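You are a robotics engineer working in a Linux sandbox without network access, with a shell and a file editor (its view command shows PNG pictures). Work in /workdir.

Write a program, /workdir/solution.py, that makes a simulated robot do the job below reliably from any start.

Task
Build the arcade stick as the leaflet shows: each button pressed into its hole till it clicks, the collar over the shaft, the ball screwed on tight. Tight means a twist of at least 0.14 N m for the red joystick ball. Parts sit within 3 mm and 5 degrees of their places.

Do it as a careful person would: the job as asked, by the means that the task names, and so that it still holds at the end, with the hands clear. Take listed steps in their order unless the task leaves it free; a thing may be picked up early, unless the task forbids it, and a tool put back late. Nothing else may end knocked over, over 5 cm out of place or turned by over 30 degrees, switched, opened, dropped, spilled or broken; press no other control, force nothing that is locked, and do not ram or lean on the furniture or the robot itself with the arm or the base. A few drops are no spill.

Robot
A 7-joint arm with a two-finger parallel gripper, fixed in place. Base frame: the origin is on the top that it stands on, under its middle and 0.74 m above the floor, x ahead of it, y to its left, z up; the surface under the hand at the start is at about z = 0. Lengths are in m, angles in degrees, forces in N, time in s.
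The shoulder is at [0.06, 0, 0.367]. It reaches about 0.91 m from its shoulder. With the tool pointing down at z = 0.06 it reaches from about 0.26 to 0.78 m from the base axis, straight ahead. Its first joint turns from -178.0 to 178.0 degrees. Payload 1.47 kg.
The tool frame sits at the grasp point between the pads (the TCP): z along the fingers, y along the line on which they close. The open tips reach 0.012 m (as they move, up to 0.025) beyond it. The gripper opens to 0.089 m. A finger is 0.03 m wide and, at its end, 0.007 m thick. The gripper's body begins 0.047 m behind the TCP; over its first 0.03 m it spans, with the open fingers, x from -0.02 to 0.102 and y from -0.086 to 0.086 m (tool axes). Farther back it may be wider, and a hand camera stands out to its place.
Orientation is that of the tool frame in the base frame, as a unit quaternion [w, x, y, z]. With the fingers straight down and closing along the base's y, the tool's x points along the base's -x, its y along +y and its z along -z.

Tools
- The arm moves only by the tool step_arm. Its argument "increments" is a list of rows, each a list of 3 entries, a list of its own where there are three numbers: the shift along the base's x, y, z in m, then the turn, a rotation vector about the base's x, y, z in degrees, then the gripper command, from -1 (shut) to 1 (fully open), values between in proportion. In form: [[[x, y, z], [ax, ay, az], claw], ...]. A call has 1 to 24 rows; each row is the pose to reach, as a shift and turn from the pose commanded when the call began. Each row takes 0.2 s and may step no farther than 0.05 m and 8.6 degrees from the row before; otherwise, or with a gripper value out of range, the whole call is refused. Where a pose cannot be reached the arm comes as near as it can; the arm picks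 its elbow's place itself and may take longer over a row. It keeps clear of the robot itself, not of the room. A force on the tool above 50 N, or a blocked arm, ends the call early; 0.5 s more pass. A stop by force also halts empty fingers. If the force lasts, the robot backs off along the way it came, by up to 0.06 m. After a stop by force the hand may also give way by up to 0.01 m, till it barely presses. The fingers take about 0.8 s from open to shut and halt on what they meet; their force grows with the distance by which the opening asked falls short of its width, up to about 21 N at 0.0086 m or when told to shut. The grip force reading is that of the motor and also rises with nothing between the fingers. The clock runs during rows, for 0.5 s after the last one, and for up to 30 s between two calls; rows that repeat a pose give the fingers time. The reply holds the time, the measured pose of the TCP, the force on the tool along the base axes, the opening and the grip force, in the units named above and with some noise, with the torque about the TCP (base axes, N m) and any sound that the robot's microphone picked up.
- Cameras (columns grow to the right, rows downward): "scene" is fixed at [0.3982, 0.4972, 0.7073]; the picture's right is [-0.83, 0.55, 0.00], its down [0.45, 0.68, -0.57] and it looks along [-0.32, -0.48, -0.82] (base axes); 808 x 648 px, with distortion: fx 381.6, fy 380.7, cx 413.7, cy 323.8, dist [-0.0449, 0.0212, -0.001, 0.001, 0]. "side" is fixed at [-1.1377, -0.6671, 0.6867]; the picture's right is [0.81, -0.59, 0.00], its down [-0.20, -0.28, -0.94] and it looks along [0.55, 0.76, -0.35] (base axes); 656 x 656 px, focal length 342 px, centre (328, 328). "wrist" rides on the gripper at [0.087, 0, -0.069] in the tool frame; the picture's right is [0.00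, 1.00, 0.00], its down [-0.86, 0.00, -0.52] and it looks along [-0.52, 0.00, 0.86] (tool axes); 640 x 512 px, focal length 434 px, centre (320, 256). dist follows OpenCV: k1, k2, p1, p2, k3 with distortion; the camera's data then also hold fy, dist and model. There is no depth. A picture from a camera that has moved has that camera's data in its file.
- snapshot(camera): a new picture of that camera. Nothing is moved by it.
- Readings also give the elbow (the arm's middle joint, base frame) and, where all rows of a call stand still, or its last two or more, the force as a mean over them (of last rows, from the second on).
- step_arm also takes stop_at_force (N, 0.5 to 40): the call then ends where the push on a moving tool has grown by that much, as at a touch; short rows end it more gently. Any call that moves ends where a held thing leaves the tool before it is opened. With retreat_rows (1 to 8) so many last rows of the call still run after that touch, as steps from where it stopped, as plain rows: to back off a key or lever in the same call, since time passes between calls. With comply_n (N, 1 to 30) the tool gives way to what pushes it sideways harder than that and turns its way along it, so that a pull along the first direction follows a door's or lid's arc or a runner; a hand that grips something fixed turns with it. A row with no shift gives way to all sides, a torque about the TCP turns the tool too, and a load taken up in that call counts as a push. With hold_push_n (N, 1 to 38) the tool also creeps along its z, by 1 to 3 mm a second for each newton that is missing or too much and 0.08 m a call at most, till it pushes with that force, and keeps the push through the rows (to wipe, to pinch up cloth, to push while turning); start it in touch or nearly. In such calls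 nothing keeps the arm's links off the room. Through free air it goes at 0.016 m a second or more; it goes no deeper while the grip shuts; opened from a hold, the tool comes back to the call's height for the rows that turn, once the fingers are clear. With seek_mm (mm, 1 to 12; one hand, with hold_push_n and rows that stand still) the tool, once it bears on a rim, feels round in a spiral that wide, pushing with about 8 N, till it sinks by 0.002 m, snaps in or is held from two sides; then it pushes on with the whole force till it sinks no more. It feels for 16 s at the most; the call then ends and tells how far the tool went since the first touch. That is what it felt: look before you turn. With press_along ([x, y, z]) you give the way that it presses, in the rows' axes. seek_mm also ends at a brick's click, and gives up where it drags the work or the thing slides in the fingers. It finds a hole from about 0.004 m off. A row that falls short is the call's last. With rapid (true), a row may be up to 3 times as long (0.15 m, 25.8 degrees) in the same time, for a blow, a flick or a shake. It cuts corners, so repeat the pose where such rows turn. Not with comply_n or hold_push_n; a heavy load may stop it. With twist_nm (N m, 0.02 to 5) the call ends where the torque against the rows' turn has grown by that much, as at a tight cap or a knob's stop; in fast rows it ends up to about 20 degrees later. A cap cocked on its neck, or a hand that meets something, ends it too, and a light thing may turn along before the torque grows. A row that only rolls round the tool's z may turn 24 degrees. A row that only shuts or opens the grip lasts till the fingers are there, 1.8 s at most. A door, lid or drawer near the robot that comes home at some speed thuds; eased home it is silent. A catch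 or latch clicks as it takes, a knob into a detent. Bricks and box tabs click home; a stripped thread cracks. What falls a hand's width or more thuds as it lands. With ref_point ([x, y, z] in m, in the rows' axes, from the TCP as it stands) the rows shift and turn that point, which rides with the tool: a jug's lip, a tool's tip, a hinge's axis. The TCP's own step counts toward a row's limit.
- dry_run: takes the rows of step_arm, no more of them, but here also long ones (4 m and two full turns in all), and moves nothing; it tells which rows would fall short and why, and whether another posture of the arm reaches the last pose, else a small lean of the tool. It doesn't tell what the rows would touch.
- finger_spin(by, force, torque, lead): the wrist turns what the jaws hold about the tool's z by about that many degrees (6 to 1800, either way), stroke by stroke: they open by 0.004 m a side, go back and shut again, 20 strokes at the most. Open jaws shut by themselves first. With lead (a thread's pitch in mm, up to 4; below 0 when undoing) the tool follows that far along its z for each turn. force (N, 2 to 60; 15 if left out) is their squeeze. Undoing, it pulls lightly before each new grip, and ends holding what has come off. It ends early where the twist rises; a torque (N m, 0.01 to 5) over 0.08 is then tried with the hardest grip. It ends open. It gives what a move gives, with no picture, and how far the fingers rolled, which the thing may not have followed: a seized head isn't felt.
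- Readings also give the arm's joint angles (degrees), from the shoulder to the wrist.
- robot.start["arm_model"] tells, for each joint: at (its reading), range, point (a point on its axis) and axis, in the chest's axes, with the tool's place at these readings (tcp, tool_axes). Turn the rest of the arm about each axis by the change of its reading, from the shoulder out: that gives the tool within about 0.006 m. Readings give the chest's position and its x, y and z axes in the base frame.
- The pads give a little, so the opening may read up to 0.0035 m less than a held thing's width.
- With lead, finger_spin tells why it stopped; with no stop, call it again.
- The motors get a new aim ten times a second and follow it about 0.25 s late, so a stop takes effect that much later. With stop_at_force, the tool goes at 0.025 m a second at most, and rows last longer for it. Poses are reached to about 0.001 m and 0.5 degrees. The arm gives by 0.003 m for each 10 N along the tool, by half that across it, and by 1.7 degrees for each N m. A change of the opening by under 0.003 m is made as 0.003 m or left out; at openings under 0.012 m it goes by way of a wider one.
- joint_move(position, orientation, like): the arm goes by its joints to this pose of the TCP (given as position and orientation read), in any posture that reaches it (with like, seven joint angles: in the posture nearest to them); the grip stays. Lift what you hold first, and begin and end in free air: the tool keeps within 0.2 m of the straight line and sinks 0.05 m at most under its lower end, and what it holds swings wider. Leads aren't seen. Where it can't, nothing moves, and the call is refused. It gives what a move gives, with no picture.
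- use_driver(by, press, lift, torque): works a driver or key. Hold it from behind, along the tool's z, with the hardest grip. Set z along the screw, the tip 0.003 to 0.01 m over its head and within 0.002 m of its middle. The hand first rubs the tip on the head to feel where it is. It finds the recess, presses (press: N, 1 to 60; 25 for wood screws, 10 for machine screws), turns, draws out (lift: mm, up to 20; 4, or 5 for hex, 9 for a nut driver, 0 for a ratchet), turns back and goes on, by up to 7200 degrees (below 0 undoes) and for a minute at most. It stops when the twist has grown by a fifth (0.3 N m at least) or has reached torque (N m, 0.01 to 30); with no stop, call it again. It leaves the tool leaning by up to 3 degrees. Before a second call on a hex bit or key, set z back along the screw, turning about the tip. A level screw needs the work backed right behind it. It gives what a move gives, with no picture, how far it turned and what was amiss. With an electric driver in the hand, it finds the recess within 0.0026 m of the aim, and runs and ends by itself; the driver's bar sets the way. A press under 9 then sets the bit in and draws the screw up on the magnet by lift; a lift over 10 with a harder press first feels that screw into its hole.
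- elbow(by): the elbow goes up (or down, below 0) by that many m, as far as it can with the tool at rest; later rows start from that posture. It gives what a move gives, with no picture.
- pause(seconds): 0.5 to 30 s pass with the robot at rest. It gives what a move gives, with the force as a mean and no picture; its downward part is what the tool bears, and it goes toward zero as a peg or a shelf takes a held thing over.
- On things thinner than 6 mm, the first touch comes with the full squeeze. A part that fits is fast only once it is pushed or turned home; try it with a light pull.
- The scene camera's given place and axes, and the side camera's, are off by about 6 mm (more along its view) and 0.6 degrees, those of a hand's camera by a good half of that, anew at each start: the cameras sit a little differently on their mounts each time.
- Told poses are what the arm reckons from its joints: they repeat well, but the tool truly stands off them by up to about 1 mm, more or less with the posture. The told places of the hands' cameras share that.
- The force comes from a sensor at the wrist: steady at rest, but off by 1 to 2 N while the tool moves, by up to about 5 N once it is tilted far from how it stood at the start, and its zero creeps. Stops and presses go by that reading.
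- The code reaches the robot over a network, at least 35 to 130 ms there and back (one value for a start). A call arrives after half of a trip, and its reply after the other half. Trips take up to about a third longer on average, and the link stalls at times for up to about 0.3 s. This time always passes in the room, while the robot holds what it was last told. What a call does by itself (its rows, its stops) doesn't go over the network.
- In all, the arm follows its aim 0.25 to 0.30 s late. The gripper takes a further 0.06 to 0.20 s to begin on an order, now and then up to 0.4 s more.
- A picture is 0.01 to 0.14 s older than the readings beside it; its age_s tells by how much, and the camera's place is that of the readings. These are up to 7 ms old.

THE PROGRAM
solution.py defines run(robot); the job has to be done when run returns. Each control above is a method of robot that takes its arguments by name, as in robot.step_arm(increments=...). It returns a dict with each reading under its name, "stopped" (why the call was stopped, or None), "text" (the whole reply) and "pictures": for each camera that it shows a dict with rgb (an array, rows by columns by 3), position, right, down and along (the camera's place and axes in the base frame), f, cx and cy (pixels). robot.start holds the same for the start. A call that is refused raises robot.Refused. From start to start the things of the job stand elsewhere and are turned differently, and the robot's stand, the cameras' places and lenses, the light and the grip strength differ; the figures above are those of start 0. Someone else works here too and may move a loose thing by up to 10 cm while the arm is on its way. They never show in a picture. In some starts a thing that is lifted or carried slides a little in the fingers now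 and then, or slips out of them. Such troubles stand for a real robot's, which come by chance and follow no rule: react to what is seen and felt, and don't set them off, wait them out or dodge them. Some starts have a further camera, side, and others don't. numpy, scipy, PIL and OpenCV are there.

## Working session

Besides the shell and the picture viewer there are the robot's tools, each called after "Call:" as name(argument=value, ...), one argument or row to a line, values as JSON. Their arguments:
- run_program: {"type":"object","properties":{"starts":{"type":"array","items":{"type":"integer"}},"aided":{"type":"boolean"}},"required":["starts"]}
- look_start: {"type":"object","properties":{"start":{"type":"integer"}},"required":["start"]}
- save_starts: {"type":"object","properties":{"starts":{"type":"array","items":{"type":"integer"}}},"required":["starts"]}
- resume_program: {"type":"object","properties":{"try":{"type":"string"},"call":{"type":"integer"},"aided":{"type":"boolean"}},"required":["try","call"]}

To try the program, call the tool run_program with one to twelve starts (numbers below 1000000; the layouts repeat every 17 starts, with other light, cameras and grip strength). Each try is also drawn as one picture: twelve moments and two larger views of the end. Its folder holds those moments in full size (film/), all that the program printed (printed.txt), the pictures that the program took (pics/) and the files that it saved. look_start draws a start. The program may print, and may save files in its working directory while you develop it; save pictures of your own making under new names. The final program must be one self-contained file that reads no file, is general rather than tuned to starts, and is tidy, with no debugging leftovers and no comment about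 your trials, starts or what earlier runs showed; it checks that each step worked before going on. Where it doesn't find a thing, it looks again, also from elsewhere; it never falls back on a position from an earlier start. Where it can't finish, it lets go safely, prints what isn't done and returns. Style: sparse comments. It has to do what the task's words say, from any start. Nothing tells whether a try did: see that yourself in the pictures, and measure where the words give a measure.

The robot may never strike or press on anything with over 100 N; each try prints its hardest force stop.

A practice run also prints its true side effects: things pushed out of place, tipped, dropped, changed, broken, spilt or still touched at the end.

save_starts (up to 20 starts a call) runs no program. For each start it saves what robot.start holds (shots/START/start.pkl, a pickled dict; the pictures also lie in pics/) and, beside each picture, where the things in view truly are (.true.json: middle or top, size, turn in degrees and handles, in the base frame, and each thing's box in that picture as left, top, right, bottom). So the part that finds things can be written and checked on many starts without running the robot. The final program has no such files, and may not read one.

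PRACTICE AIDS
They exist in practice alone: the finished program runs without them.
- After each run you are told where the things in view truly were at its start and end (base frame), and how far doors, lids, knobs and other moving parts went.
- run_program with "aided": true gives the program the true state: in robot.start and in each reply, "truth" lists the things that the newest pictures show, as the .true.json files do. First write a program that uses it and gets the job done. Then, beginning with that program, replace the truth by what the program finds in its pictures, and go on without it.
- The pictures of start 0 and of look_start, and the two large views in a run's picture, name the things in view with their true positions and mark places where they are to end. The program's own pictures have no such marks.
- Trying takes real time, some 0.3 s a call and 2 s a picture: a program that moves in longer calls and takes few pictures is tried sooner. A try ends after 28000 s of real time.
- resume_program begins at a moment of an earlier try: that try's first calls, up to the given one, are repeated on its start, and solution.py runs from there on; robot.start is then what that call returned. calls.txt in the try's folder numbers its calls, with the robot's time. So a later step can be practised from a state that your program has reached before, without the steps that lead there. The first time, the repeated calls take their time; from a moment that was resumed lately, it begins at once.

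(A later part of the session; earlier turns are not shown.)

```bash
cd /workdir && cat src/a_head.py src/b_view.py src/c_case.py src/d_part.py
```

```text
"""Builds the arcade stick: eight snap-in buttons, the dust collar and the ball top."""
from collections import namedtuple
from contextlib import suppress
from functools import partial
from itertools import product

import cv2
import numpy as np
from scipy.optimize import least_squares
from scipy.spatial.transform import Rotation

UP = np.array([0.0, 0.0, 1.0])
TRAY = 0.005

# Case frame: x from the stick to the buttons, y towards COIN and START.
UNDERSIDE, PANEL = 0.004, 0.049
CASE_HALF = (0.14, 0.085)
YELLOW_END = -0.03
SHAFT = (-0.085, -0.012)
SHAFT_TOP = 0.082
HEXAGON = 0.0437

# The leaflet's button steps in order: colour, hole, hole radius.
HOLES = [
    ("white", (0.100, 0.056), 0.012), ("yellow", (0.056, 0.056), 0.012),
    ("red", (0.056, 0.004), 0.015), ("red", (0.012, -0.050), 0.015),
    ("blue", (0.012, -0.006), 0.015), ("blue", (0.100, -0.042), 0.015),
    ("green", (0.100, 0.002), 0.015), ("green", (0.056, -0.040), 0.015),
]

# profile: (radius, height) from the foot up. rings: sharp circles on the top as (radius, height, the side
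# to which they darken, the least cosine between their outward direction and the eye).
Shape = namedtuple("Shape", "colour radius middle sunk profile rings")
Part = namedtuple("Part", "kind foot axis share")
FLANGE, BUTTON = 0.022, 0.031
SEAT = PANEL - FLANGE


def button_shape(colour, hole):
    body, rim, cap = hole - 0.00025, hole + 0.002, hole - 0.0025
    profile = [(body - 0.0014, 0), (body, 0.0018), (body, FLANGE), (rim, FLANGE), (rim, 0.0249), (cap, 0.0264),
               (cap, 0.029), (0.8 * cap, 0.0297), (0.5 * cap, 0.0305), (0, BUTTON)]
    return Shape(colour, rim, 0.017, 0.024, profile, [(rim, 0.0249, 1, -0.3), (rim - 0.0037, 0.0262, -1, -0.05)])


SHAPES = {colour: button_shape(colour, radius) for colour, _, radius in HOLES}
SHAPES["collar"] = Shape("white", 0.019, 0.005, 0.002, [(0.019, 0), (0.019, 0.0024), (0.009, 0.0024), (0.0092, 0.016)],
                         [(0.019, 0.0024, 1, -0.35), (0.009, 0.016, 1, 0.15), (0.005, 0.0155, -1, -1),
                          (0.005, 0.0, -1, -1)])
SHAPES["ball"] = Shape("red", 0.0175, 0.0165, 0.0, [(0.0175 * np.sin(a), 0.0165 - 0.0175 * np.cos(a))
                                               for a in np.linspace(0.35, np.pi, 40)], [])


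def unit(v):
    v = np.asarray(v, float)
    return v / np.maximum(np.linalg.norm(v, axis=-1, keepdims=True), 1e-12)


def turn(rotvec):
    return Rotation.from_rotvec(rotvec).as_matrix()


def wrap(angle):
    return (angle + np.pi) % (2 * np.pi) - np.pi


def lean(axis):
    """The shortest turn from upright to an axis, as a rotation vector."""
    return unit(np.cross(UP, axis) + [1e-9, 0, 0]) * np.arccos(np.clip(axis[2], -1, 1))


def to_base(pose, points):
    """Points given in a frame (x, y, yaw) that lies on the table, in the base frame."""
    return np.asarray(points, float) @ turn(UP * pose[2]).T + [pose[0], pose[1], 0.0]


def to_local(pose, points):
    return (np.asarray(points, float) - [pose[0], pose[1], 0.0]) @ turn(UP * pose[2])


def middle(part):
    return part.foot + SHAPES[part.kind].middle * part.axis


def posed(kind, centre, axis, share=0.0):
    return Part(kind, centre - SHAPES[kind].middle * axis, axis, share)


class View:
    """A picture with its camera; fix holds the mount's error (shift, turn) in camera axes."""

    def __init__(self, picture, fix=None):
        self.rgb = np.asarray(picture["rgb"], np.float32)
        self.grey, self.tones = self.rgb.mean(2), {}
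        self.told = np.array(picture["position"], float)
        axes = np.array([picture["right"], picture["down"], picture["along"]], float).T
        self.told_axes = Rotation.from_matrix(axes).as_matrix()
        self.focal = np.array([picture["f"], picture.get("fy", picture["f"])], float)
        self.centre = np.array([picture["cx"], picture["cy"]], float) - 0.5
        self.dist = np.array(picture.get("dist", np.zeros(5)), float)
        self.free = np.ones(self.rgb.shape[:2], np.uint8)
        self.correct(np.zeros(6) if fix is None else fix)

    def correct(self, fix):
        self.eye = self.told + self.told_axes @ fix[:3]
        self.axes = self.told_axes @ turn(fix[3:])

    def project(self, points):
        local = (np.asarray(points, float) - self.eye) @ self.axes
        n = local[..., :2] / np.maximum(local[..., 2:], 1e-3)
        if self.dist.any():
            k1, k2, p1, p2, k3 = self.dist[:5]
            x, y = np.clip(n[..., 0], -3, 3), np.clip(n[..., 1], -3, 3)
            r2 = x * x + y * y
            gain = 1 + r2 * (k1 + r2 * (k2 + r2 * k3))
            n = np.stack([x * gain + 2 * p1 * x * y + p2 * (r2 + 2 * x * x),
                          y * gain + p1 * (r2 + 2 * y * y) + 2 * p2 * x * y], -1)
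        return n * self.focal + self.centre

    def on_level(self, pixels, z):
        matrix = np.array([[self.focal[0], 0, self.centre[0]], [0, self.focal[1], self.centre[1]], [0, 0, 1]])
        n = cv2.undistortPoints(np.asarray(pixels, float).reshape(-1, 1, 2), matrix, self.dist).reshape(-1, 2)
        rays = np.c_[n, np.ones(len(n))] @ self.axes.T
        return self.eye + rays * ((z - self.eye[2]) / np.minimum(rays[:, 2:], -1e-3))

    def sample(self, image, pixels):
        pixels = np.clip(pixels, -9999, 9999).astype(np.float32)
        return cv2.remap(image, pixels[..., 0], pixels[..., 1], cv2.INTER_LINEAR)

    def sees(self, pixels):
        height, width = self.free.shape
        u, v = np.round(np.clip(pixels[..., 0], -1, width)), np.round(np.clip(pixels[..., 1], -1, height))
        inside = (u >= 2) & (u < width - 2) & (v >= 2) & (v < height - 2)
        return inside & (self.free[(v * inside).astype(int), (u * inside).astype(int)] > 0)

    def hide(self, points):
        hull = cv2.convexHull(np.clip(self.project(points), -3000, 3000).astype(np.int32))
        cv2.fillConvexPoly(self.free, hull, 0)

    def tone(self, colour):
        """One channel in which a thing of this colour is bright."""
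        mix = {"yellow": (0.5, 0.6, -1.1), "red": (1, -0.6, -0.5), "green": (-0.7, 1, -0.3), "blue": (-0.7, -0.25, 1)}
        if colour not in self.tones:
            self.tones[colour] = self.rgb @ np.float32(mix[colour]) if colour in mix else self.grey - self.rgb.std(2)
        return self.tones[colour]

    def scale(self, point):
        """Pixels per metre at a point."""
        return self.focal[0] / max((point - self.eye) @ self.axes[:, 2], 0.02)


def edge_normals(view, edges):
    """Outward normals in the picture of edges given as point, outward direction and tangent."""
    pixels = view.project(edges[:, 0])
    along = unit(view.project(edges[:, 0] + 1e-4 * edges[:, 2]) - pixels)
    normals = np.c_[along[:, 1], -along[:, 0]]
    outward = view.project(edges[:, 0] + 1e-4 * edges[:, 1]) - pixels
    return normals * np.sign(np.sum(normals * outward, 1) + 1e-12)[:, None]


def find_edges(view, image, pixels, normals, span):
    """Looks along each normal for the nearest strong step; a one-channel image must fall outwards."""
    along = np.c_[-normals[:, 1], normals[:, 0]]
    steps = np.arange(-span - 1.5, span + 1.6, 0.5)
    line = pixels[:, None] + steps[:, None] * normals[:, None]
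    profile = sum(view.sample(image, line + k * along[:, None]) for k in (-2, -1, 0, 1, 2)) / 5
    drop = profile[:, :-4] - profile[:, 4:]
    drop = np.linalg.norm(drop, axis=2) / np.sqrt(3) if drop.ndim == 3 else np.maximum(drop, 0)
    steps = steps[2:-2]
    peak = (drop[:, 1:-1] >= drop[:, :-2]) & (drop[:, 1:-1] > drop[:, 2:])
    best = np.argmax(peak * drop[:, 1:-1] * np.exp(-0.5 * (steps[1:-1] / span) ** 2), 1) + 1
    rows = np.arange(len(pixels))
    a, b, c = drop[rows, best - 1], drop[rows, best], drop[rows, best + 1]
    offset = steps[best] + 0.25 * np.clip((c - a) / np.maximum(2 * b - a - c, 1e-6), -1, 1)
    seen = view.sees(pixels) & view.sees(line[:, 0]) & view.sees(line[:, -1])
    return pixels + offset[:, None] * normals, b * peak[rows, best - 1], seen


def circle(radius, z, count, centre=(0.0, 0.0)):
    """Points, outward directions and tangents of a level circle."""
    a = (np.arange(count) + 0.5) * 2 * np.pi / count
    outward = np.c_[np.cos(a), np.sin(a), np.zeros(count)]
    return np.stack([outward * radius + [centre[0], centre[1], z], outward, np.cross(UP, outward)], 1)


def segment(a, b, pitch=0.003):
    a, b = np.asarray(a, float), np.asarray(b, float)
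    count = max(2, int(np.linalg.norm(b - a) / pitch))
    points = a + np.linspace(0.06, 0.94, count)[:, None] * (b - a)
    tangents = np.tile(unit(b - a), (count, 1))
    return np.stack([points, np.cross(tangents, UP), tangents], 1)


def robust(residuals, width):
    return np.sign(residuals) * width * np.sqrt(np.log1p((residuals / width) ** 2))


def likeness(rgb, colour):
    """From 0 to 1, how surely each pixel has this colour."""
    r, g, b = (rgb[..., i] + 8 for i in range(3))
    if colour == "yellow":
        ratio = np.minimum(np.minimum(r, g) / b / 1.3, 2.1 * np.minimum(g / r, r / g))
    elif colour == "red":
        ratio = r / np.maximum(g, b) / 1.45
    elif colour == "green":
        ratio = np.minimum(g / r / 1.1, 1.08 * g / b)
    else:
        ratio = np.minimum(b / r / 1.15, 1.06 * b / g)
    return np.clip((ratio - 1.05) / 0.25, 0, 1)


def level_map(view, z, centre, half, cell):
    """The picture laid flat on the level z: its colours, which cells are seen, and their places."""
    steps = np.arange(-half, half, cell)
    x, y = np.meshgrid(centre[0] + steps, centre[1] + steps)
    places = np.stack([x, y, np.full_like(x, z)], -1)
    pixels = view.project(places)
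    return view.sample(cv2.GaussianBlur(view.rgb, (0, 0), 1.0), pixels), view.sees(pixels), places


def case_kernels(yaw, cell):
    steps = np.arange(-0.2, 0.2001, cell)
    u, v = np.meshgrid(steps, steps)
    x, y = u * np.cos(yaw) + v * np.sin(yaw), v * np.cos(yaw) - u * np.sin(yaw)
    dx, dy = abs(x - SHAFT[0]), abs(y - SHAFT[1])
    hexagon = np.maximum(dx, 0.5 * dx + 0.866 * dy) < 0.866 * HEXAGON
    top = (abs(x) < CASE_HALF[0]) & (abs(y) < CASE_HALF[1])
    around = ~top & (abs(x) < CASE_HALF[0] + 0.03) & (abs(y) < CASE_HALF[1] + 0.03)
    yellow, black, hexagon, around = (np.float32(m / m.sum()) for m in (
        top & (x < YELLOW_END) & ~hexagon, top & (x > YELLOW_END), hexagon, around))
    return yellow - 0.5 * hexagon - 0.7 * black - 0.5 * around, 0.15 * (yellow + around - hexagon) - 0.15 * black


def search_case(view):
    """The best match for the yellow and black top: its pose and a score of up to about 1.3."""
    pose, half, yaws = np.array([0.3, 0.0, 0.0]), 0.85, np.radians(np.arange(0, 360, 6))
    for cell in (0.008, 0.002):
        rgb, seen, places = level_map(view, PANEL, pose, half, cell)
        if seen.sum() < 50:
            return pose, 0.0
        light = np.log(rgb[..., :2].mean(2) + 5)
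        light = np.float32(np.clip(light - np.percentile(light[seen], 60), -1.5, 0.5) * seen)
        yellow = np.float32(likeness(rgb, "yellow") * seen)
        score = -np.inf
        for yaw in yaws:
            first, second = case_kernels(yaw, cell)
            match = cv2.matchTemplate(yellow, first, cv2.TM_CCORR) + cv2.matchTemplate(light, second, cv2.TM_CCORR)
            i, j = np.unravel_index(match.argmax(), match.shape)
            if match[i, j] > score:
                score, best = match[i, j], np.r_[places[i + len(first) // 2, j + len(first) // 2, :2], yaw]
        pose, half, yaws = best, 0.225, best[2] + np.radians(np.arange(-6, 6.1, 1))
    return pose, float(score)


def case_edges(eye, filled):
    """The edges of the case's top that show clearly from the eye (case frame)."""
    edges = []
    for i, (colour, place, radius) in enumerate(HOLES):
        if i in filled:
            radius, height, _, least = SHAPES[colour].rings[0]
            ring = circle(radius, PANEL - FLANGE + height, 36, place)
            edges.append(ring[ring[:, 1] @ unit(eye - [*place, PANEL]) > least])
        else:
            edges.append(circle(radius, PANEL, 36, place))
    corners = circle(HEXAGON, PANEL, 6, SHAFT)[:, 0]
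    edges += [segment(corners[i - 1], corners[i]) for i in range(6)]
    a, b = CASE_HALF
    edges.append(segment((YELLOW_END, -b, PANEL), (YELLOW_END, b, PANEL), 0.004))
    for i, side in product((0, 1), (-1, 1)):
        z, pitch = (PANEL, 0.004) if side * eye[i] < CASE_HALF[i] else (UNDERSIDE, 0.01)
        ends = [(side * a, k * b, z) if i == 0 else (k * a, side * b, z) for k in (-1, 1)]
        edges.append(segment(*ends, pitch))
    return np.concatenate(edges)


def fit_case(views, pose, filled=(), fix=None):
    """Fits the case to its edges, and with a fix given the camera's mount too.

    Returns the pose, the fix and the share of edges met in the worst view (0 where they leave the pose loose)."""
    start = np.r_[pose, 0.0, [] if fix is None else fix]
    spread = np.r_[0.01, 0.01, 0.05, 0.0003, [] if fix is None else [0.004] * 3 + [0.007] * 3]
    models = [case_edges(to_local(pose, view.eye), filled) for view in views]
    x = start.copy()

    def misses(x):
        out = []
        for view, (points, targets, normals) in zip(views, found):
            if fix is not None:
                view.correct(x[4:])
            out.append(np.sum((view.project(to_base(x, points) + x[3] * UP) - targets) * normals, 1))
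        return out

    for span in (16, 10, 6, 3, 2, 2):
        found, counts = [], []
        for view, model in zip(views, models):
            edges = model @ turn(UP * x[2]).T
            edges[:, 0] += x[[0, 1, 3]]
            normals = edge_normals(view, edges)
            targets, strength, seen = find_edges(view, view.rgb, view.project(edges[:, 0]), normals, span)
            good = seen & (strength > 4)
            found.append((model[good, 0], targets[good], normals[good]))
            counts.append(seen.sum())
        if min(len(points) for points, _, _ in found) < 40:
            return np.array(pose), fix, 0.0
        result = least_squares(lambda x: np.r_[robust(np.concatenate(misses(x)), span / 4), (x - start) / spread],
                               x, x_scale=spread, max_nfev=8)
        x = result.x
    limits = [max(0.9, 0.00035 * view.focal[0] / (view.eye[2] - PANEL)) for view in views]
    share = min(np.sum(abs(miss) < limit) / count for miss, limit, count in zip(misses(x), limits, counts))
    loose = np.sqrt(np.diag(np.linalg.inv(result.jac.T @ result.jac))[:2].max()) > 0.001
    return x[:3], None if fix is None else x[4:], 0.0 if loose else float(share)


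def surface(shape):
    profile = np.array(shape.profile)
    between = [a + k * (b - a) for a, b in zip(profile, profile[1:]) if b[1] - a[1] > 0.004
               for k in np.linspace(0.1, 0.9, 9)]
    profile = np.array([*profile, *between])
    return (profile[:, None, :1] * circle(1.0, 0.0, 90)[:, 0] + profile[:, None, 1:] * UP).reshape(-1, 3)


def outline(view, shape, foot, axes):
    """Points (part frame) round a part's outline, and their outward normals in the picture."""
    skin = surface(shape)
    pixels = view.project(foot + skin @ axes.T)
    spokes = pixels - (pixels.min(0) + pixels.max(0)) / 2
    sector = np.floor(np.arctan2(spokes[:, 1], spokes[:, 0]) * 30 / np.pi)
    order = np.lexsort((np.linalg.norm(spokes, axis=1), sector))
    rim = order[np.r_[np.diff(sector[order]) > 0, True]]
    along = unit(np.roll(pixels[rim], -1, 0) - np.roll(pixels[rim], 1, 0))
    return skin[rim], np.c_[along[:, 1], -along[:, 0]]


def part_edges(view, shape, foot, axes, whole):
    """Points (part frame), normals and sides of a part's edges; unless whole, its foot may be hidden."""
    eye = unit((view.eye - foot - shape.middle * axes[:, 2]) @ axes)
    points, normals = outline(view, shape, foot, axes)
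    bare = whole | (points[:, 2] >= shape.sunk)
    groups = [(points[bare], normals[bare], 1)]
    for radius, height, side, least in shape.rings:
        if eye[2] * (1 if height else -1) > 0.3 and (side < 0 or not whole):
            local = circle(radius, height, 48)
            local = local[local[:, 1] @ eye > least]
            edges = local @ axes.T
            edges[:, 0] += foot
            groups.append((local[:, 0], side * edge_normals(view, edges), side))
    points, normals, sides = zip(*groups)
    return np.concatenate(points), np.concatenate(normals), np.repeat(sides, [len(p) for p in points])


def match_part(view, shape, foot, axes, whole, span):
    """A part's edge points, their normals, the steps found near them, their strength, and which are seen and inner."""
    points, normals, sides = part_edges(view, shape, foot, axes, whole)
    pixels, inner = view.project(foot + points @ axes.T), sides < 0
    image = view.rgb if span < 4 and (whole or view.scale(foot) > 2800) else view.tone(shape.colour)
    targets, strength, seen = find_edges(view, image, pixels, normals, span)
    if inner.any():
        targets[inner], strength[inner], _ = find_edges(view, view.grey, pixels[inner], normals[inner], max(span, 3))
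    return points, normals, targets, strength, seen, inner


def fit_part(views, part, spread, reach, whole=False):
    """Fits a part to its edges; spread tells how far it may be off ahead, sideways, in height and in tilt."""
    shape, centre, start = SHAPES[part.kind], middle(part), turn(lean(part.axis))
    scale, spread = views[0].scale(centre), np.array(spread)[[0, 1, 2, 3, 3, 3]] + 1e-5
    sideways = unit(views[0].axes[:, 0] * [1, 1, 0])
    frame = np.array([np.cross(UP, sideways), sideways, UP])
    x = np.zeros(6)

    def placed(x):
        axes = turn(x[3:]) @ start
        return centre + x[:3] @ frame - shape.middle * axes[:, 2], axes

    def misses(x):
        foot, axes = placed(x)
        return np.concatenate([np.sum((view.project(foot + points @ axes.T) - targets) * normals, 1)
                               for view, (points, normals, targets, *_) in zip(views, matches)])

    for span in np.geomspace(max(reach * scale, 3), 2, 4):
        matches = [match_part(view, shape, *placed(x), whole, span) for view in views]
        strength, seen, inner = (np.concatenate(column) for column in list(zip(*matches))[3:])
        good = seen & (strength > 5)
        if good.sum() < 12:
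            return part._replace(share=0.0)
        weight = good * np.sqrt(np.minimum(strength / np.median(strength[good]), 1)) * np.where(inner, 0.5, 1)
        x = least_squares(lambda x: np.r_[weight * robust(misses(x), span / 3), 0.7 * x / spread],
                          x, x_scale=spread, max_nfev=6).x
    met = good & (abs(misses(x)) < np.where(inner, max(0.0012 * scale, 1.2), 1.2))
    groups = [inner | ~inner] if whole else [inner, ~inner]
    share = min(met[group].sum() / max(seen[group].sum(), 0.6 * group.sum()) for group in groups if group.any())
    foot, axes = placed(x)
    return Part(part.kind, foot, axes[:, 2], float(share))


def best_fit(view, guesses, spread, reach, whole=False):
    """The best of the fits from several guesses, the likeliest of which comes first."""
    best = None
    for guess in guesses:
        part = fit_part([view], guess, spread, reach, whole)
        if best is None or part.share > best.share + 0.03:
            best = part
        if best.share > 0.88:
            break
    return best


def around(part, distance):
    return [part, *(part._replace(foot=part.foot + shift) for shift in circle(distance, 0, 6)[:, 0])]
```

```bash
cd /workdir && cat src/e_leaflet.py src/f_scan.py src/g_arm.py
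```

```text
# The leaflet's frame lies under the middle of its foot, y pointing behind it.
LEAFLET_HALF, LEAFLET_SLANT, LEAFLET_SLOPE = 0.21, 0.30, np.radians(60)

# Its larger pictures: left, right, bottom, top (cm, along the board), brightness, yellowness.
LEAFLET_PRINT = [
    (9, 15.8, 1.2, 8, 0.1, 0), (4.5, 9, 1.2, 8, 0.5, 1), (-12, -4.5, 2, 7, 0.1, 0), (-15.5, -11, 3, 8, 0.5, 1),
    (-16.5, -11, 19, 23, 0.1, 0), (-19.5, -16, 20.5, 24.5, 0.5, 1), (-10, -2, 18.5, 22, 0.5, 0),
    (3, 10, 18.5, 24, 0.5, 0), (-19, -11, 9.5, 16, 0.5, 0), (14, 19, 19, 23, 0.5, 0),
    (-8, -1, 9.5, 15, 0.7, 0.7), (3, 8, 9.5, 14, 0.7, 0.7),
]


def on_leaflet(u, w):
    return np.stack([u, w * np.cos(LEAFLET_SLOPE), 0.005 + w * np.sin(LEAFLET_SLOPE)], -1)


def search_leaflet(views, case):
    """Matches the leaflet's print in the space behind the case: its pose and a score of up to 1."""
    pose, ranges = np.r_[to_base(case, [0, 0.17, 0])[:2], case[2]], np.array([0.2, 0.12, 0.55])
    for pitch, counts in ((2.0, (21, 17, 13)), (1.0, (9, 9, 9)), (1.0, (7, 7, 7))):
        u, w = (a.ravel() for a in np.meshgrid(np.arange(-23 + pitch / 2, 23, pitch), np.arange(pitch / 2, 32, pitch)))
        wanted = np.where(((abs(u) < 21) & (w < 30))[:, None], [1.0, 0.0], [0.4, 0.0])
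        for left, right, bottom, top, *looks in LEAFLET_PRINT:
            wanted[(u > left) & (u < right) & (w > bottom) & (w < top)] = looks
        grid = np.stack(np.meshgrid(*(np.linspace(-r, r, n) for r, n in zip(ranges, counts))), -1).reshape(-1, 3)
        poses = np.c_[to_base(pose, grid * [1, 1, 0])[:, :2], pose[2] + grid[:, 2]]
        board = on_leaflet(u / 100, w / 100)
        points = np.array([to_base(p, board) for p in poses])
        total, weight = np.zeros(len(poses)), np.full(len(poses), 0.15 * len(u))
        for view in views:
            pixels = view.project(points)
            facing = np.cross(points[:, 5] - points[:, 0], points[:, -1] - points[:, 0])
            seen = view.sees(pixels) & (np.sum(unit(facing) * unit(view.eye - points[:, len(u) // 2]), 1) > 0.15)[:, None]
            image = cv2.GaussianBlur(np.dstack([view.grey, likeness(view.rgb, "yellow")]), (0, 0), 2 * pitch)
            mask, count = seen[..., None], np.maximum(seen.sum(1), 1)
            a, b = ((x - (x * mask).sum(1, keepdims=True) / count[:, None, None]) * mask
                    for x in (view.sample(image, pixels), wanted[None]))
            match = (a * b).sum(1) / np.sqrt((a * a).sum(1) * (b * b).sum(1) + 1e-3)
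            total, weight = total + count * (match @ [0.6, 0.4]), weight + count
        best = np.argmax(total / weight)
        pose, ranges = poses[best], 2.4 * ranges / (np.array(counts) - 1)
    return pose, float(total[best] / weight[best])


def blobs(view, centre, half):
    """Spots of a part's size that stand out all round in one of the parts' colours: colour, pixel, contrast."""
    cell = 0.002
    rgb, seen, places = level_map(view, 0.022, centre, half, cell)
    spokes = circle(1 / cell, 0, 16)[:, 0, :2]

    def at(image, radius):
        return np.array([np.roll(image, np.round(-radius * spoke).astype(int), (1, 0)) for spoke in spokes])

    known = at(seen, 0.01) & at(seen, 0.02)
    found = []
    for colour, least in (("white", 0.07), ("yellow", 0.3), ("red", 0.3), ("blue", 0.3), ("green", 0.3)):
        image = np.log(rgb.min(2) + 20) if colour == "white" else likeness(rgb, colour) * (rgb.max(2) > 30)
        image = cv2.GaussianBlur(np.float32(image), (0, 0), 0.8)
        image = cv2.morphologyEx(image, cv2.MORPH_CLOSE, cv2.getStructuringElement(cv2.MORPH_ELLIPSE, (7, 7)))
        outside = np.where(seen, image, np.inf)
        drops = (np.maximum(at(image, 0.005), at(image, 0.01))
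                 - np.minimum.reduce([at(outside, r) for r in (0.017, 0.023, 0.03)]))
        weakest = np.partition(np.where(known, drops, 1), 2, axis=0)[:3].mean(0)
        contrast = cv2.GaussianBlur(np.float32(np.maximum(weakest, 0) * (known.sum(0) > 9)), (0, 0), 1.5)
        peaks = (contrast > least) & (contrast == cv2.dilate(contrast, np.ones((17, 17))))
        found += [(colour, view.project(places[i, j]), contrast[i, j]) for i, j in np.argwhere(peaks)]
    return found


def over_case(case, point, margin=0.0):
    return bool(np.all(abs(to_local(case, point)[:2]) < np.add(CASE_HALF, margin)))


def identify(view, colour, pixel, level):
    """The best fitting part of a colour near a pixel that stands upright at about this level."""
    tone, fits = view.tone(colour), []
    for kind, shape in SHAPES.items():
        if shape.colour != colour:
            continue
        foot = np.r_[view.on_level(pixel, level + shape.middle + 0.002)[0, :2], level]
        if shape.rings:
            radius, height = shape.rings[0][:2]
            feet = foot + np.mgrid[-8:9, -8:9, :1].reshape(3, -1).T * 0.002
            inner, outer = (view.sample(tone, view.project(feet[:, None] + circle(radius + d, height, 32)[:, 0]))
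                            for d in (-0.002, 0.002))
            foot = feet[np.clip(inner - outer, -25, 25).mean(1).argmax()]
        fits.append(fit_part([view], Part(kind, foot, UP, 0.0), (0.006, 0.006, 0.003, 0), 0.005))
    # A red button's outline can pass for the ball's, but not the other way round.
    return max(fits, key=lambda part: part.share + (part.kind == "red" and part.share > 0.6))


def directions(count):
    """Unit vectors spread evenly over the sphere, from straight up to straight down."""
    z, a = np.linspace(1, -1, count), np.arange(count) * np.pi * (3 - np.sqrt(5))
    return np.c_[np.sqrt(1 - z * z) * np.cos(a), np.sqrt(1 - z * z) * np.sin(a), z]


def any_pose(views, kind, near):
    """The best fit to several views of a part that may lie any way up."""
    shape = SHAPES[kind]
    centres, brighter, apart = near + np.mgrid[-10:11, -10:11, -2:3].reshape(3, -1).T * 0.0025, 0, 0
    for view in views:
        spokes = shape.radius * circle(1, 0, 16)[:, 0] @ view.axes.T
        inner, outer = (view.project(centres[:, None] + k * spokes) for k in (0.6, 1.3))
        tone, seen = view.tone(shape.colour), view.sees(inner)
        brighter = brighter + (np.tanh((view.sample(tone, inner) - view.sample(tone, outer)) / 40) * seen).mean(1)
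        step = np.linalg.norm(view.sample(view.rgb, inner) - view.sample(view.rgb, outer), axis=2)
        apart = apart + np.percentile(np.minimum(step, 40) * seen, 25, axis=1)
    spread = (0.004, 0.004, 0.004, 0.4 * bool(shape.rings))
    fits = [posed(kind, centres[contrast.argmax()], axis) for contrast in (brighter, apart)
            for axis in directions(24 if shape.rings else 1)]
    for distance in (0.005, 0.003, 0.002):
        fits = sorted((fit_part(views, part, spread, distance, True) for part in fits), key=lambda part: -part.share)[:4]
        best = fits[0]
        if shape.rings:
            fits += [posed(kind, middle(best) - 0.003 * best.axis, best.axis * [-1, -1, z]) for z in (-1, 1)]
            fits += [posed(kind, middle(best), axis) for axis in (UP, -UP)]
    return best


def ball_axis(views, centre):
    """The ball's axis by its hole, a dark round spot, if a view shows that."""
    ways = directions(3000)
    rings = circle(1, 0, 12)[:, 0] @ turn([lean(way) for way in ways]).transpose(0, 2, 1)
    contrast = np.zeros(len(ways))
    for view in views:
        red = cv2.GaussianBlur(view.rgb[..., 0], (0, 0), 0.7)
        inner, outer = (view.project(centre + h * ways[:, None] + r * rings) for h, r in ((0.0158, 0.0017), (0.0166, 0.0052)))
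        dark, bright = view.sample(red, inner).mean(1), view.sample(red, outer).min(1)
        shown = view.sees(outer).all(1) & (ways @ unit(view.eye - centre) > 0.45)
        contrast = np.maximum(contrast, shown * (bright - dark) / (bright + 20))
    return -ways[contrast.argmax()] if contrast.max() > 0.12 else None


# A stance is the tool's x, y, z, then swing (the hand camera's bearing from straight outwards),
# pitch (camera up) and roll.
SHOULDER = np.array([0.06, 0.0, 0.0])
OPEN = 0.089
TIP = 0.0244
CAMERA = np.array([0.087, 0.0, -0.069])
FLIP = np.diag([1.0, -1.0, -1.0])

# The wrist folds over, to either side, for work close to the base.
Posture = namedtuple("Posture", "like swings farthest")
PLAIN = Posture((0, 10, 0, 140, 0, 30, 0), (-120, 120), 0.70)
POSTURES = [PLAIN, Posture((-50, 20, 60, 145, 150, -30, -150), (-240, 0), 0.55),
            Posture((50, 20, -60, 145, -150, -30, 150), (0, 240), 0.55)]


class Setback(Exception):
    """A step went wrong and may be tried again."""


class OutOfReach(Setback):
    pass


def azimuth(point):
    return np.arctan2(point[1], point[0] - SHOULDER[0])


def radius_of(points):
    return np.hypot(points[..., 0] - SHOULDER[0], points[..., 1])


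def at_radius(stance, radius):
    stance = np.array(stance, float)
    stance[:2] = SHOULDER[:2] + radius * unit(stance[:2] - SHOULDER[:2])
    return stance


def at_height(stance, z):
    return np.r_[stance[:2], z, stance[3:]]


def tool_axes(stance):
    return turn(UP * (azimuth(stance) + stance[3])) @ turn([stance[5], -stance[4], 0.0]) @ FLIP


def stance_for(point, offset, swing, tilt):
    """The stance that brings an offset (tool frame) to a point."""
    position = point - tool_axes([*point, swing, *tilt]) @ offset
    return np.r_[position, swing + wrap(azimuth(point) - azimuth(position)), tilt]


def slant(axis, pitch):
    """How far from upright an axis (tool frame) lies with the tool at this pitch."""
    return np.arccos(np.clip(axis[0] * np.sin(pitch) - axis[2] * np.cos(pitch), -1, 1))


def reach(stance, posture):
    """The least and the greatest distance from the base axis at which a stance can be taken."""
    z, swing, pitch, roll = stance[2:]
    least = np.interp(z, [0.15, 0.2], [0.27, 0.258]) if posture is PLAIN else max(
        np.interp(z, [0.045, 0.09, 0.11, 0.12, 0.14, 0.3], [0.145, 0.157, 0.167, 0.18, 0.205, 0.25]),
        np.interp(abs(np.degrees(wrap(swing))), [40, 60, 90, 120, 180], [0.14, 0.165, 0.185, 0.2, 0.26]))
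    gain = 0.24 * (np.sin(pitch) * np.cos(swing) - roll * np.sin(swing))
    return least + gain, posture.farthest + gain


def in_reach(stance, posture):
    return at_radius(stance, np.clip(radius_of(stance), *reach(stance, posture)))


def resample(path, pace):
    """Stances along a path, at most a row's shift and turn apart, without its first."""
    path = np.array(path)
    steps = np.diff(path, axis=0)
    spin = abs(np.diff(np.unwrap([azimuth(s) for s in path])) + steps[:, 3]) + np.linalg.norm(steps[:, 4:], axis=1)
    rows = np.maximum(np.linalg.norm(steps[:, :3], axis=1) / pace, np.degrees(spin) / 7.5)
    total = np.r_[0, np.cumsum(rows + 1e-9)]
    at = np.linspace(0, total[-1], int(np.ceil(total[-1])) + 1)[1:]
    return list(np.array([np.interp(at, total, column) for column in path.T]).T)


def hand_points(opening):
    """Points on the fingers, the gripper's body, the camera and the wrist (tool frame)."""
    side = opening / 2
    sections = [(TIP, 0.013, side + 0.007), (0.01, 0.015, side + 0.011), (-0.02, 0.018, side + 0.026),
                (-0.047, 0.02, side + 0.042), (-0.08, 0.035, 0.07), (-0.13, 0.05, 0.05), (-0.2, 0.05, 0.05)]
    points = [(x * a, y * b, z) for z, x, y in sections for a in (-1, 0, 1)
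              for b in ((-1, 1) if z > -0.03 else (-1, -0.5, 0, 0.5, 1))]
    points += [(x, y, z) for x, z in ((0.07, -0.08), (0.1, -0.06), (0.117, -0.09), (-0.06, -0.075), (-0.06, -0.12))
               for y in (-0.018, 0.018)]
    return np.array(points)


class Arm:
    def __init__(self, robot):
        self.robot, self.posture, self.opening, self.heard = robot, PLAIN, OPEN, ""
        self.read(robot.start)

    def read(self, reading):
        w, x, y, z = reading["orientation"]
        self.position, self.axes = np.array(reading["position"]), Rotation.from_quat([x, y, z, w]).as_matrix()
        self.width, self.stopped = reading["grip_width"], reading["stopped"]
        self.force, self.torque = np.array(reading["ft_force"]), np.array(reading["wrist_torque"])
        self.heard += "".join(line for line in reading["text"].splitlines() if line.startswith("heard"))
        tilt = lean(-self.axes[:, 2])
        ahead = turn(-tilt) @ self.axes[:, 0]
        heading = np.arctan2(ahead[1], ahead[0])
        roll, pitch, _ = turn(-UP * heading) @ tilt
        roughly = -np.radians(reading["joint angles"][4] + reading["joint angles"][6])
        self.swing = roughly + wrap(heading - azimuth(self.position) - roughly)
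        self.stance = np.r_[self.position, self.swing, -pitch, roll]

    def row(self, shift, rotvec=(0, 0, 0)):
        return [list(map(float, shift)), list(map(float, np.degrees(rotvec))), 2 * self.opening / OPEN - 1]

    def rows(self, stances, position, axes):
        rows, last = [], np.zeros(3)
        for stance in stances:
            short = Rotation.from_matrix(tool_axes(stance) @ axes.T).as_rotvec()
            last = min(short, short - 2 * np.pi * unit(short), key=lambda rotvec: np.linalg.norm(rotvec - last))
            rows.append(self.row(stance[:3] - position, last))
        return rows

    def follow(self, legs, pace=0.04, **options):
        """Goes along legs of stances, pausing between them; tells whether it got to the end."""
        path = [self.stance]
        for leg in legs:
            path += resample([path[-1], *leg], pace)
            path.append(path[-1])
        position, axes = self.position, self.axes
        for first in range(1, len(path), 22):
            part = path[first:first + 22]
            self.read(self.robot.step_arm(increments=self.rows(part, position, axes), **options))
            if self.stopped:
                return False
            position, axes = part[-1][:3], tool_axes(part[-1])
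        return np.linalg.norm(self.position - position) < 0.005

    def can_follow(self, stances):
        picks = np.unique(np.round(np.linspace(0, len(stances) - 1, 24)).astype(int))
        try:
            reply = self.robot.dry_run(increments=self.rows(np.array(stances)[picks], self.position, self.axes))
        except self.robot.Refused:
            return False
        return "fall short" not in reply["text"]

    def shift(self, by, pace=0.01, **options):
        count = int(np.clip(np.ceil(np.linalg.norm(by) / pace), 1, 23))
        rows = [self.row(np.multiply(by, k / count)) for k in (*range(1, count + 1), count)]
        self.read(self.robot.step_arm(increments=rows, **options))
        return not self.stopped

    def grip(self, opening):
        self.opening = opening
        self.read(self.robot.step_arm(increments=[self.row(np.zeros(3))]))

    def jump(self, stance, posture):
        """Goes by the joints; tells whether the arm took that posture."""
        like = np.array(posture.like) + np.degrees([azimuth(stance), 0, 0, 0, 0, 0, -stance[3]])
        x, y, z, w = Rotation.from_matrix(tool_axes(stance)).as_quat()
        try:
            reply = self.robot.joint_move(position=stance[:3].tolist(), orientation=[w, x, y, z],
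                                          like=np.clip(like, -170, 170).tolist())
        except self.robot.Refused:
            return False
        self.read(reply)
        fifth = reply["joint angles"][4]
        self.posture = POSTURES[0 if abs(fifth) < 75 else 1 if fifth > 0 else 2]
        return self.posture is posture
```

```bash
cd /workdir && cat src/h_bench.py
```

```text
HIGH = 0.31
CRUISE = 0.15
SURE = 0.6


class Bench:
    """What is known of the table, and the hand's ways over it."""

    def __init__(self, robot):
        self.robot, self.arm = robot, Arm(robot)
        self.fix = np.zeros(6)
        self.case = self.leaflet = self.held = self.laid = None
        self.parts, self.odd, self.hints, self.tidy, self.misses = [], [], [], [], []
        self.seated, self.fitted, self.fallen = [], [], {}

    def scene(self):
        return View(self.robot.snapshot(camera="scene")["pictures"]["scene"])

    def look(self):
        arm = self.arm
        view = View(self.robot.snapshot(camera="wrist")["pictures"]["wrist"], self.fix)
        arm.position = arm.stance[:3] = view.told - arm.axes @ CAMERA
        side, tip = arm.width / 2, np.interp(arm.width, [0.035, 0.05, 0.07, OPEN], [TIP, 0.0225, 0.0185, 0.012])
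        for sign in (-1, 1):
            for sections in (((tip + 0.001, 0.014, 0.008), (tip - 0.03, 0.017, 0.012)),
                             ((tip - 0.016, 0.012, 0.016), (tip - 0.045, 0.017, 0.023), (tip - 0.07, 0.02, 0.03))):
                corners = [(x * a, sign * (side + b), z) for z, x, y in sections for a in (-1, 1) for b in (0, y)]
                view.hide(arm.position + np.array(corners) @ arm.axes.T)
        return view

    def on_case(self, place, z):
        return to_base(self.case, [*place, z])

    def room(self, points):
        """How far points are from the leaflet, the robot's plate and its column."""
        x, y, z = np.moveaxis(points, -1, 0)
        gaps = [np.maximum.reduce([abs(x + 0.003) - 0.143, abs(y - 0.05) - 0.18, z - 0.102]), radius_of(points) - 0.065]
        if self.leaflet is not None:
            u, v, _ = np.moveaxis(to_local(self.leaflet, points), -1, 0)
            front = z * np.cos(LEAFLET_SLOPE) - v * np.sin(LEAFLET_SLOPE)
            gaps.append(np.maximum.reduce([abs(u) - LEAFLET_HALF, front, z - 0.27, v - 0.3]))
        return np.minimum.reduce(gaps)

    def hand(self, stance, opening):
        return stance[:3] + hand_points(opening) @ tool_axes(stance).T

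    def cost(self, stance, opening, posture, others):
        """Grows as the hand nears something, hangs over unknown ground or winds up its wrist."""
        points = self.hand(stance, opening)
        local = to_local(self.case, points)
        beside = (abs(local[:, :2]) - CASE_HALF).max(1)
        fingertips = hand_points(opening)[:, 2] > 0
        gaps = [np.maximum(beside, points[:, 2] - np.where(fingertips, PANEL, SEAT + BUTTON)), points[:, 2]]
        tops = [(self.on_case(SHAFT, 0.11 if "ball" in self.fitted else SHAFT_TOP), 0.018)]
        for top, radius in tops + [(middle(part) + 0.018 * UP, SHAPES[part.kind].radius) for part in others]:
            gaps.append(np.maximum(np.linalg.norm((points - top)[:, :2], axis=1) - radius, points[:, 2] - top[2]))
        stray = np.min([beside] + [np.linalg.norm((points - spot)[:, :2], axis=1) for spot in self.tidy], axis=0)
        wrist = (posture.like[6] - np.degrees(stance[3])) / 150
        cramped = (posture is PLAIN and stance[2] < 0.15) * max(0, 0.32 - radius_of(stance)) / 0.025
        return (4 * max(0, 1 - self.room(points).min() / 0.03) ** 2 + sum(2 * max(0, 1 - g.min() / 0.008) ** 2 for g in gaps)
                + 8 * np.max(np.clip(stray - 0.06, 0, 0.06) * (points[:, 2] < 0.125)) + 0.3 * wrist ** 4 + cramped)

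    def options(self, point, offset, opening, tilt=(0, 0), others=()):
        """Stances that bring an offset to a point, as (cost, posture, stance), for each posture."""
        found = []
        for posture in POSTURES:
            for swing in np.radians(np.arange(posture.swings[0], posture.swings[1] + 1, 10)):
                stance = stance_for(point, np.array(offset), swing, tilt)
                least, most = reach(stance, posture)
                if least <= radius_of(stance) <= most:
                    found.append((self.cost(stance, opening, posture, others), posture, stance))
        return found

    def route(self, goal):
        """Up, across and down, high enough to clear the leaflet and far enough from the base."""
        arm = self.arm
        tall = 0.11 if "ball" in self.fitted else SHAFT_TOP
        lowest = tall + 0.012 + (TIP if self.held is None else max(0.037, self.held.foot[2]))
        opening = max(arm.width, arm.opening)
        wanted = min(0.015, *(self.room(self.hand(s, opening)).min() - 0.003 for s in (arm.stance, goal)))
        for z in [*np.arange(lowest, HIGH, 0.04), HIGH]:
            corners = [arm.stance, *(at_height(s, max(z, s[2])) for s in (arm.stance, goal)), goal]
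            legs = [[in_reach(s, arm.posture) for s in resample(pair, 0.012)] for pair in zip(corners, corners[1:])
                    if np.linalg.norm(pair[1] - pair[0]) > 0.003]
            if all(self.room(self.hand(s, opening)).min() > wanted for leg in legs for s in leg):
                break
        return [*legs[:-1], [*legs[-1][:-1], goal]] if legs else [[goal]]

    def is_clear(self, path):
        """Whether the hand stays off the leaflet and the robot, or at least gets no deeper in."""
        gaps = [self.room(self.hand(stance, self.arm.opening)).min() for stance in (self.arm.stance, *path)]
        return gaps[-1] > 0.002 and min(gaps) > min(gaps[0], 0) - 0.003

    def move(self, legs):
        if not self.arm.follow(legs, 0.04 if self.held is None else 0.028):
            raise Setback(f"the hand didn't get there ({self.arm.stopped})")

    def change_posture(self, posture):
        """Takes a posture afresh, by way of the plain one; tells whether that worked."""
        arm = self.arm
        for step in [posture] if posture is arm.posture or PLAIN in (posture, arm.posture) else [PLAIN, posture]:
            side = sum(step.swings) + sum(arm.posture.swings)
            bearings = np.clip(azimuth(arm.position), -0.9, 0.9) + np.radians(np.arange(-60, 61, 15))
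            spots = [np.r_[SHOULDER + [0.27 * np.cos(a), 0.27 * np.sin(a), 0.23], np.sign(side) * np.pi / 2, 0, 0]
                     for a in bearings]
            spots.sort(key=lambda s: 0.1 * np.linalg.norm(s[:3] - arm.position) - min(self.room(s[:3]), 0.2))
            for spot in spots[:3]:
                self.move(self.route(spot))
                if arm.jump(spot, step):
                    break
            else:
                return False
        return True

    def approach(self, options, height):
        """Goes to a height above the best of the options that the arm can take, and returns that stance."""
        arm = self.arm

        def effort(option):
            cost, posture, stance = option
            return cost + (0.04 * abs(stance[3] - arm.swing) if posture is arm.posture else 0.6)

        # The posture can only be changed with an empty hand.
        options = sorted((option for option in options if self.held is None or option[1] is arm.posture), key=effort)
        options = [option for option in options if option[0] < options[0][0] + 4]
        for posture in dict.fromkeys(option[1] for option in options):
            for afresh in [False] * (posture is arm.posture) + [True] * (self.held is None):
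                if afresh and not self.change_posture(posture):
                    continue
                stances = [stance for _, way, stance in options if way is posture]
                for rank in np.unique(np.geomspace(1, len(stances), 12).astype(int)):
                    stance = stances[rank - 1]
                    above = at_height(stance, max(height, stance[2]))
                    while above[2] > stance[2] + 0.004 and reach(above, posture)[0] > radius_of(above):
                        above[2] -= 0.004
                    legs = self.route(above)
                    path = [*sum(legs, []), stance]
                    if self.is_clear(path) and arm.can_follow(path):
                        self.move(legs)
                        return stance
        raise OutOfReach("the place is out of reach")

    def view_of(self, point, height, side=None):
        """A wrist picture of a point from about this height and, if given, with about this swing."""
        options = []
        for posture in POSTURES if height < 0.2 or self.held is not None else [PLAIN]:
            for swing in np.radians(np.arange(posture.swings[0], posture.swings[1] + 1, 15)):
                if side is None or abs(wrap(swing - side)) < (0.6 if height < 0.2 else 0.1):
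                    stance = in_reach(np.r_[point[:2], height, swing, 0, 0], posture)
                    x, y, z = (point - stance[:3]) @ tool_axes(stance) - CAMERA
                    aside = np.hypot(np.arctan2(-x, z) - 0.42, 0.7 * y / np.hypot(x, z))
                    options.append((self.cost(stance, OPEN, posture, []) + 8 * aside ** 2, posture, stance))
        self.approach(options, height)
        return self.look()

    def views_round(self, point):
        """Near pictures of a point from three sides."""
        self.arm.opening, views = OPEN, []
        for side in sorted((-2.1, 0, 2.1), key=lambda side: abs(wrap(side - self.arm.swing))):
            with suppress(OutOfReach):
                views.append(self.view_of(point, max(0.135, point[2] + 0.09), side))
        return views

    def find_case(self, view):
        """Looks for the case where it was and, short of a clear match, anywhere in the picture."""
        pose, _, share = fit_case([view], self.case, self.seated)
        if share < 0.75:
            other, _, rival = fit_case([view], search_case(view)[0], self.seated)
            pose, share = (other, rival) if rival > share + 0.03 else (pose, share)
        if share > 0.55:
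            self.case = pose
        return share > 0.55

    def case_spots(self):
        """Places to look at for the case: where the scene camera shows it, then all round."""
        pose, score = search_case(self.scene())
        spots = [SHOULDER + [0.34 * np.cos(a), 0.34 * np.sin(a), PANEL] for a in (0.0, 0.7, -0.7, 1.4, -1.4)]
        return [np.r_[pose[:2], PANEL]] * (score > 0.7) + spots

    def regain_case(self):
        if self.find_case(self.view_of(self.on_case((0, 0), PANEL), 0.19)):
            return
        if not any(self.find_case(self.view_of(spot, HIGH)) for spot in self.case_spots()):
            raise Setback("the case is nowhere to be seen")

    def survey(self):
        """Finds the case and the leaflet, and learns how the hand camera sits on its mount."""
        arm = self.arm
        arm.follow([[at_height(at_radius(arm.stance, 0.33), max(arm.position[2], 0.33))]])
        spots = self.case_spots()
        self.case = np.r_[spots[0][:2], 0.0]
        arm.jump(np.r_[at_radius(spots[0], 0.34)[:2], 0.33, np.copysign(np.pi / 2, arm.swing), 0, 0], PLAIN)
        for _ in range(len(spots)):
            views = [self.view_of(spots.pop(0), HIGH, np.copysign(np.pi / 2, arm.swing))]
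            arm.jump(arm.stance * [1, 1, 1, -1, 0, 0], PLAIN)
            views.append(self.look())
            (pose, score), (other, _) = sorted(map(search_case, views), key=lambda found: -found[1])
            if score < 0.7:
                continue
            spots.insert(0, np.r_[pose[:2], PANEL])
            if np.linalg.norm((other - pose)[:2]) < 0.03:
                pose[:2] = (pose + other)[:2] / 2
            pose, fix, share = fit_case(views, pose, self.seated, self.fix)
            if share < 0.6:
                continue
            self.case, self.fix = pose, fix
            self.leaflet, score = search_leaflet([self.scene(), *views], pose)
            if score < 0.3:
                self.leaflet = np.r_[self.on_case((0, CASE_HALF[1] + 0.02), 0)[:2], pose[2]]
            for view in views:
                self.add_hints(view)
            views += [self.view_of(self.on_case(place, PANEL), 0.17) for place in (SHAFT, HOLES[2][1])]
            pose, fix, share = fit_case(views, pose, self.seated, fix)
            if share > 0.6:
                self.case, self.fix = pose, fix
                return
        raise Setback("the case is nowhere to be seen")

    def built_in(self, point, holes=None):
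        places = [HOLES[i][1] for i in holes or self.seated] + [SHAFT] * bool(self.fitted)
        return any(np.linalg.norm(to_local(self.case, point)[:2] - place) < 0.018 for place in places)

    def loose_blobs(self, view, centre, half):
        """Spots of colour that are neither printed on the leaflet nor already built in."""
        u, w = np.array([[-1, 1, 1, -1], [0, 0, 1, 1]])
        board = to_base(self.leaflet, on_leaflet(u * (LEAFLET_HALF + 0.005), w * (LEAFLET_SLANT + 0.01) - 0.005))
        rim = np.concatenate([np.linspace(board[i - 1], board[i], 30) for i in range(4)])
        rim = rim[(rim - view.eye) @ view.axes[:, 2] > 0.05]
        if len(rim) > 2:
            view.hide(rim)
        # A green circuit board shows through the open holes.
        holes = {} if "green" in self.fallen else {"green": range(len(HOLES))}
        return [(colour, pixel, contrast) for colour, pixel, contrast in blobs(view, centre, half)
                if not self.built_in(view.on_level(pixel, PANEL + 0.003)[0], holes.get(colour))]

    def add_hints(self, view):
        for colour, pixel, contrast in self.loose_blobs(view, self.case, 0.6):
            spot = view.on_level(pixel, 0.022)[0]
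            odds = contrast - max(0, np.linalg.norm(spot[:2] - self.case[:2]) - 0.35)
            if 0.12 < radius_of(spot) < 0.85 and abs(azimuth(spot)) < 1.9 and odds > 0 and self.room(spot) > 0:
                self.hints.append((odds * (0.3 if over_case(self.case, spot, 0.02) else 1), colour, spot))

    def scan(self, view):
        """Renews from a near view the lists of upright parts and of spots that match none."""
        def shown(point):
            return view.sees(view.project(point + 0.02 * circle(1, 0, 6)[:, 0])).all() and view.scale(point) > 1400

        def gone(old):
            return shown(middle(old)) or any(np.linalg.norm(middle(old) - middle(new)) < 0.025 for new in parts + odd)

        parts, odd = [], []
        for colour, pixel, contrast in self.loose_blobs(view, self.arm.position, 0.3):
            level = PANEL if over_case(self.case, view.on_level(pixel, PANEL + 0.012)[0]) else TRAY
            spot = view.on_level(pixel, level + 0.014)[0]
            if view.scale(spot) > 1100:
                part = identify(view, colour, pixel, level)
                if part.share > SURE:
                    parts.append(part)
                elif contrast > 0.4 or level == TRAY:
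                    odd.append(posed(colour, spot, UP, contrast))
        self.parts = parts + [old for old in self.parts if not gone(old)]
        self.odd = odd + [old for old in self.odd if not gone(old)]
        self.hints = [hint for hint in self.hints if not shown(hint[2])]
        self.tidy += [part.foot for part in parts if abs(part.foot[2] - TRAY) < 0.0025]

    def inspect(self, point):
        with suppress(OutOfReach):
            self.scan(self.view_of(point, 0.19))

    def examine(self, guess):
        """Tells from three sides which part, if any, lies about there, and which way up."""
        near, colour = middle(guess), SHAPES[guess.kind].colour
        views = self.views_round(near)
        for view in views:
            self.scan(view)
            if not over_case(self.case, near):
                view.hide([self.on_case(np.multiply(CASE_HALF, k), PANEL) for k in product((-1, 1), repeat=2)])
        fits = [any_pose(views, kind, near) for kind, shape in SHAPES.items() if views and shape.colour == colour]
        part = max(fits, key=lambda part: part.share, default=None)
        if part is None or part.share < 0.53 or self.built_in(middle(part)):
            return None
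        if part.kind == "ball":
            centre, axis = middle(part), ball_axis(views, middle(part))
            if axis is None and self.laid and np.linalg.norm(centre - middle(self.laid)) < 0.04:
                # With its hole out of sight, the ball lies as it was put down, turned by the way it has rolled.
                axis = turn(np.cross(UP, centre - middle(self.laid)) / SHAPES["ball"].radius) @ self.laid.axis
            part = posed("ball", centre, UP if axis is None else axis, part.share)
        self.forget(part)
        self.parts.append(part)
        return part

    def forget(self, part):
        self.parts, self.odd = ([other for other in known if np.linalg.norm(middle(other) - middle(part)) > 0.02]
                                for known in (self.parts, self.odd))

    def nearness(self, kind, spot):
        return np.exp(-np.linalg.norm((spot - self.fallen.get(kind, spot))[:2]) / 0.2)

    def odds(self, kind, guess):
        """How much it is worth examining a guess for a fallen part; what lies on the case comes first."""
        colour, spot = SHAPES[kind].colour, middle(guess)
        if SHAPES[guess.kind].colour != colour or self.built_in(spot) or self.room(spot) < 0:
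            return 0.0
        misses = sum(other == kind and np.linalg.norm(spot - place) < 0.02 for other, place in self.misses)
        return (guess.share * self.nearness(kind, spot) * 0.1 ** misses * (1 if guess.kind in (kind, colour) else 0.3)
                * (20 if over_case(self.case, spot) else 1))

    def search(self, kind):
        """Looks for a part in ever more places, and yields before and after each look."""
        near = [(-0.26, 0), (0.26, 0), (0, 0)]
        wide = [(x, y) for y in (-0.17, 0.08) for x in (-0.2, 0.2, 0, -0.4, 0.4)]
        yield
        for places in ([], near, wide):
            if places:
                self.add_hints(self.scene())
            for place in [None, *places]:
                if place:
                    yield self.inspect(self.on_case(place, TRAY))
                for _ in range(3):
                    hints = [hint for hint in self.hints if hint[1] == SHAPES[kind].colour]
                    if hints:
                        best = max(hints, key=lambda hint: hint[0] * self.nearness(kind, hint[2]))
                        self.hints = [hint for hint in self.hints if hint is not best]
                        yield self.inspect(best[2])

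    def find(self, kind):
        """A loose part of a kind. Once one has fallen, none is trusted to stand until it has been examined."""
        for _ in self.search(kind):
            parts = [part for part in self.parts if part.kind == kind and not self.built_in(part.foot)]
            if parts and kind not in self.fallen:
                return min(parts, key=lambda part: radius_of(part.foot))
            for _ in range(2 * (kind in self.fallen)):
                guess = max(self.parts + self.odd, key=partial(self.odds, kind), default=None)
                if guess and self.odds(kind, guess) > 0.02:
                    part = self.examine(guess)
                    if part and part.kind == kind:
                        return part
                    self.misses.append((kind, middle(guess)))
        self.fallen.setdefault(kind, self.on_case((0, 0), 0))
        raise Setback(f"the {kind} part is nowhere to be seen")
```

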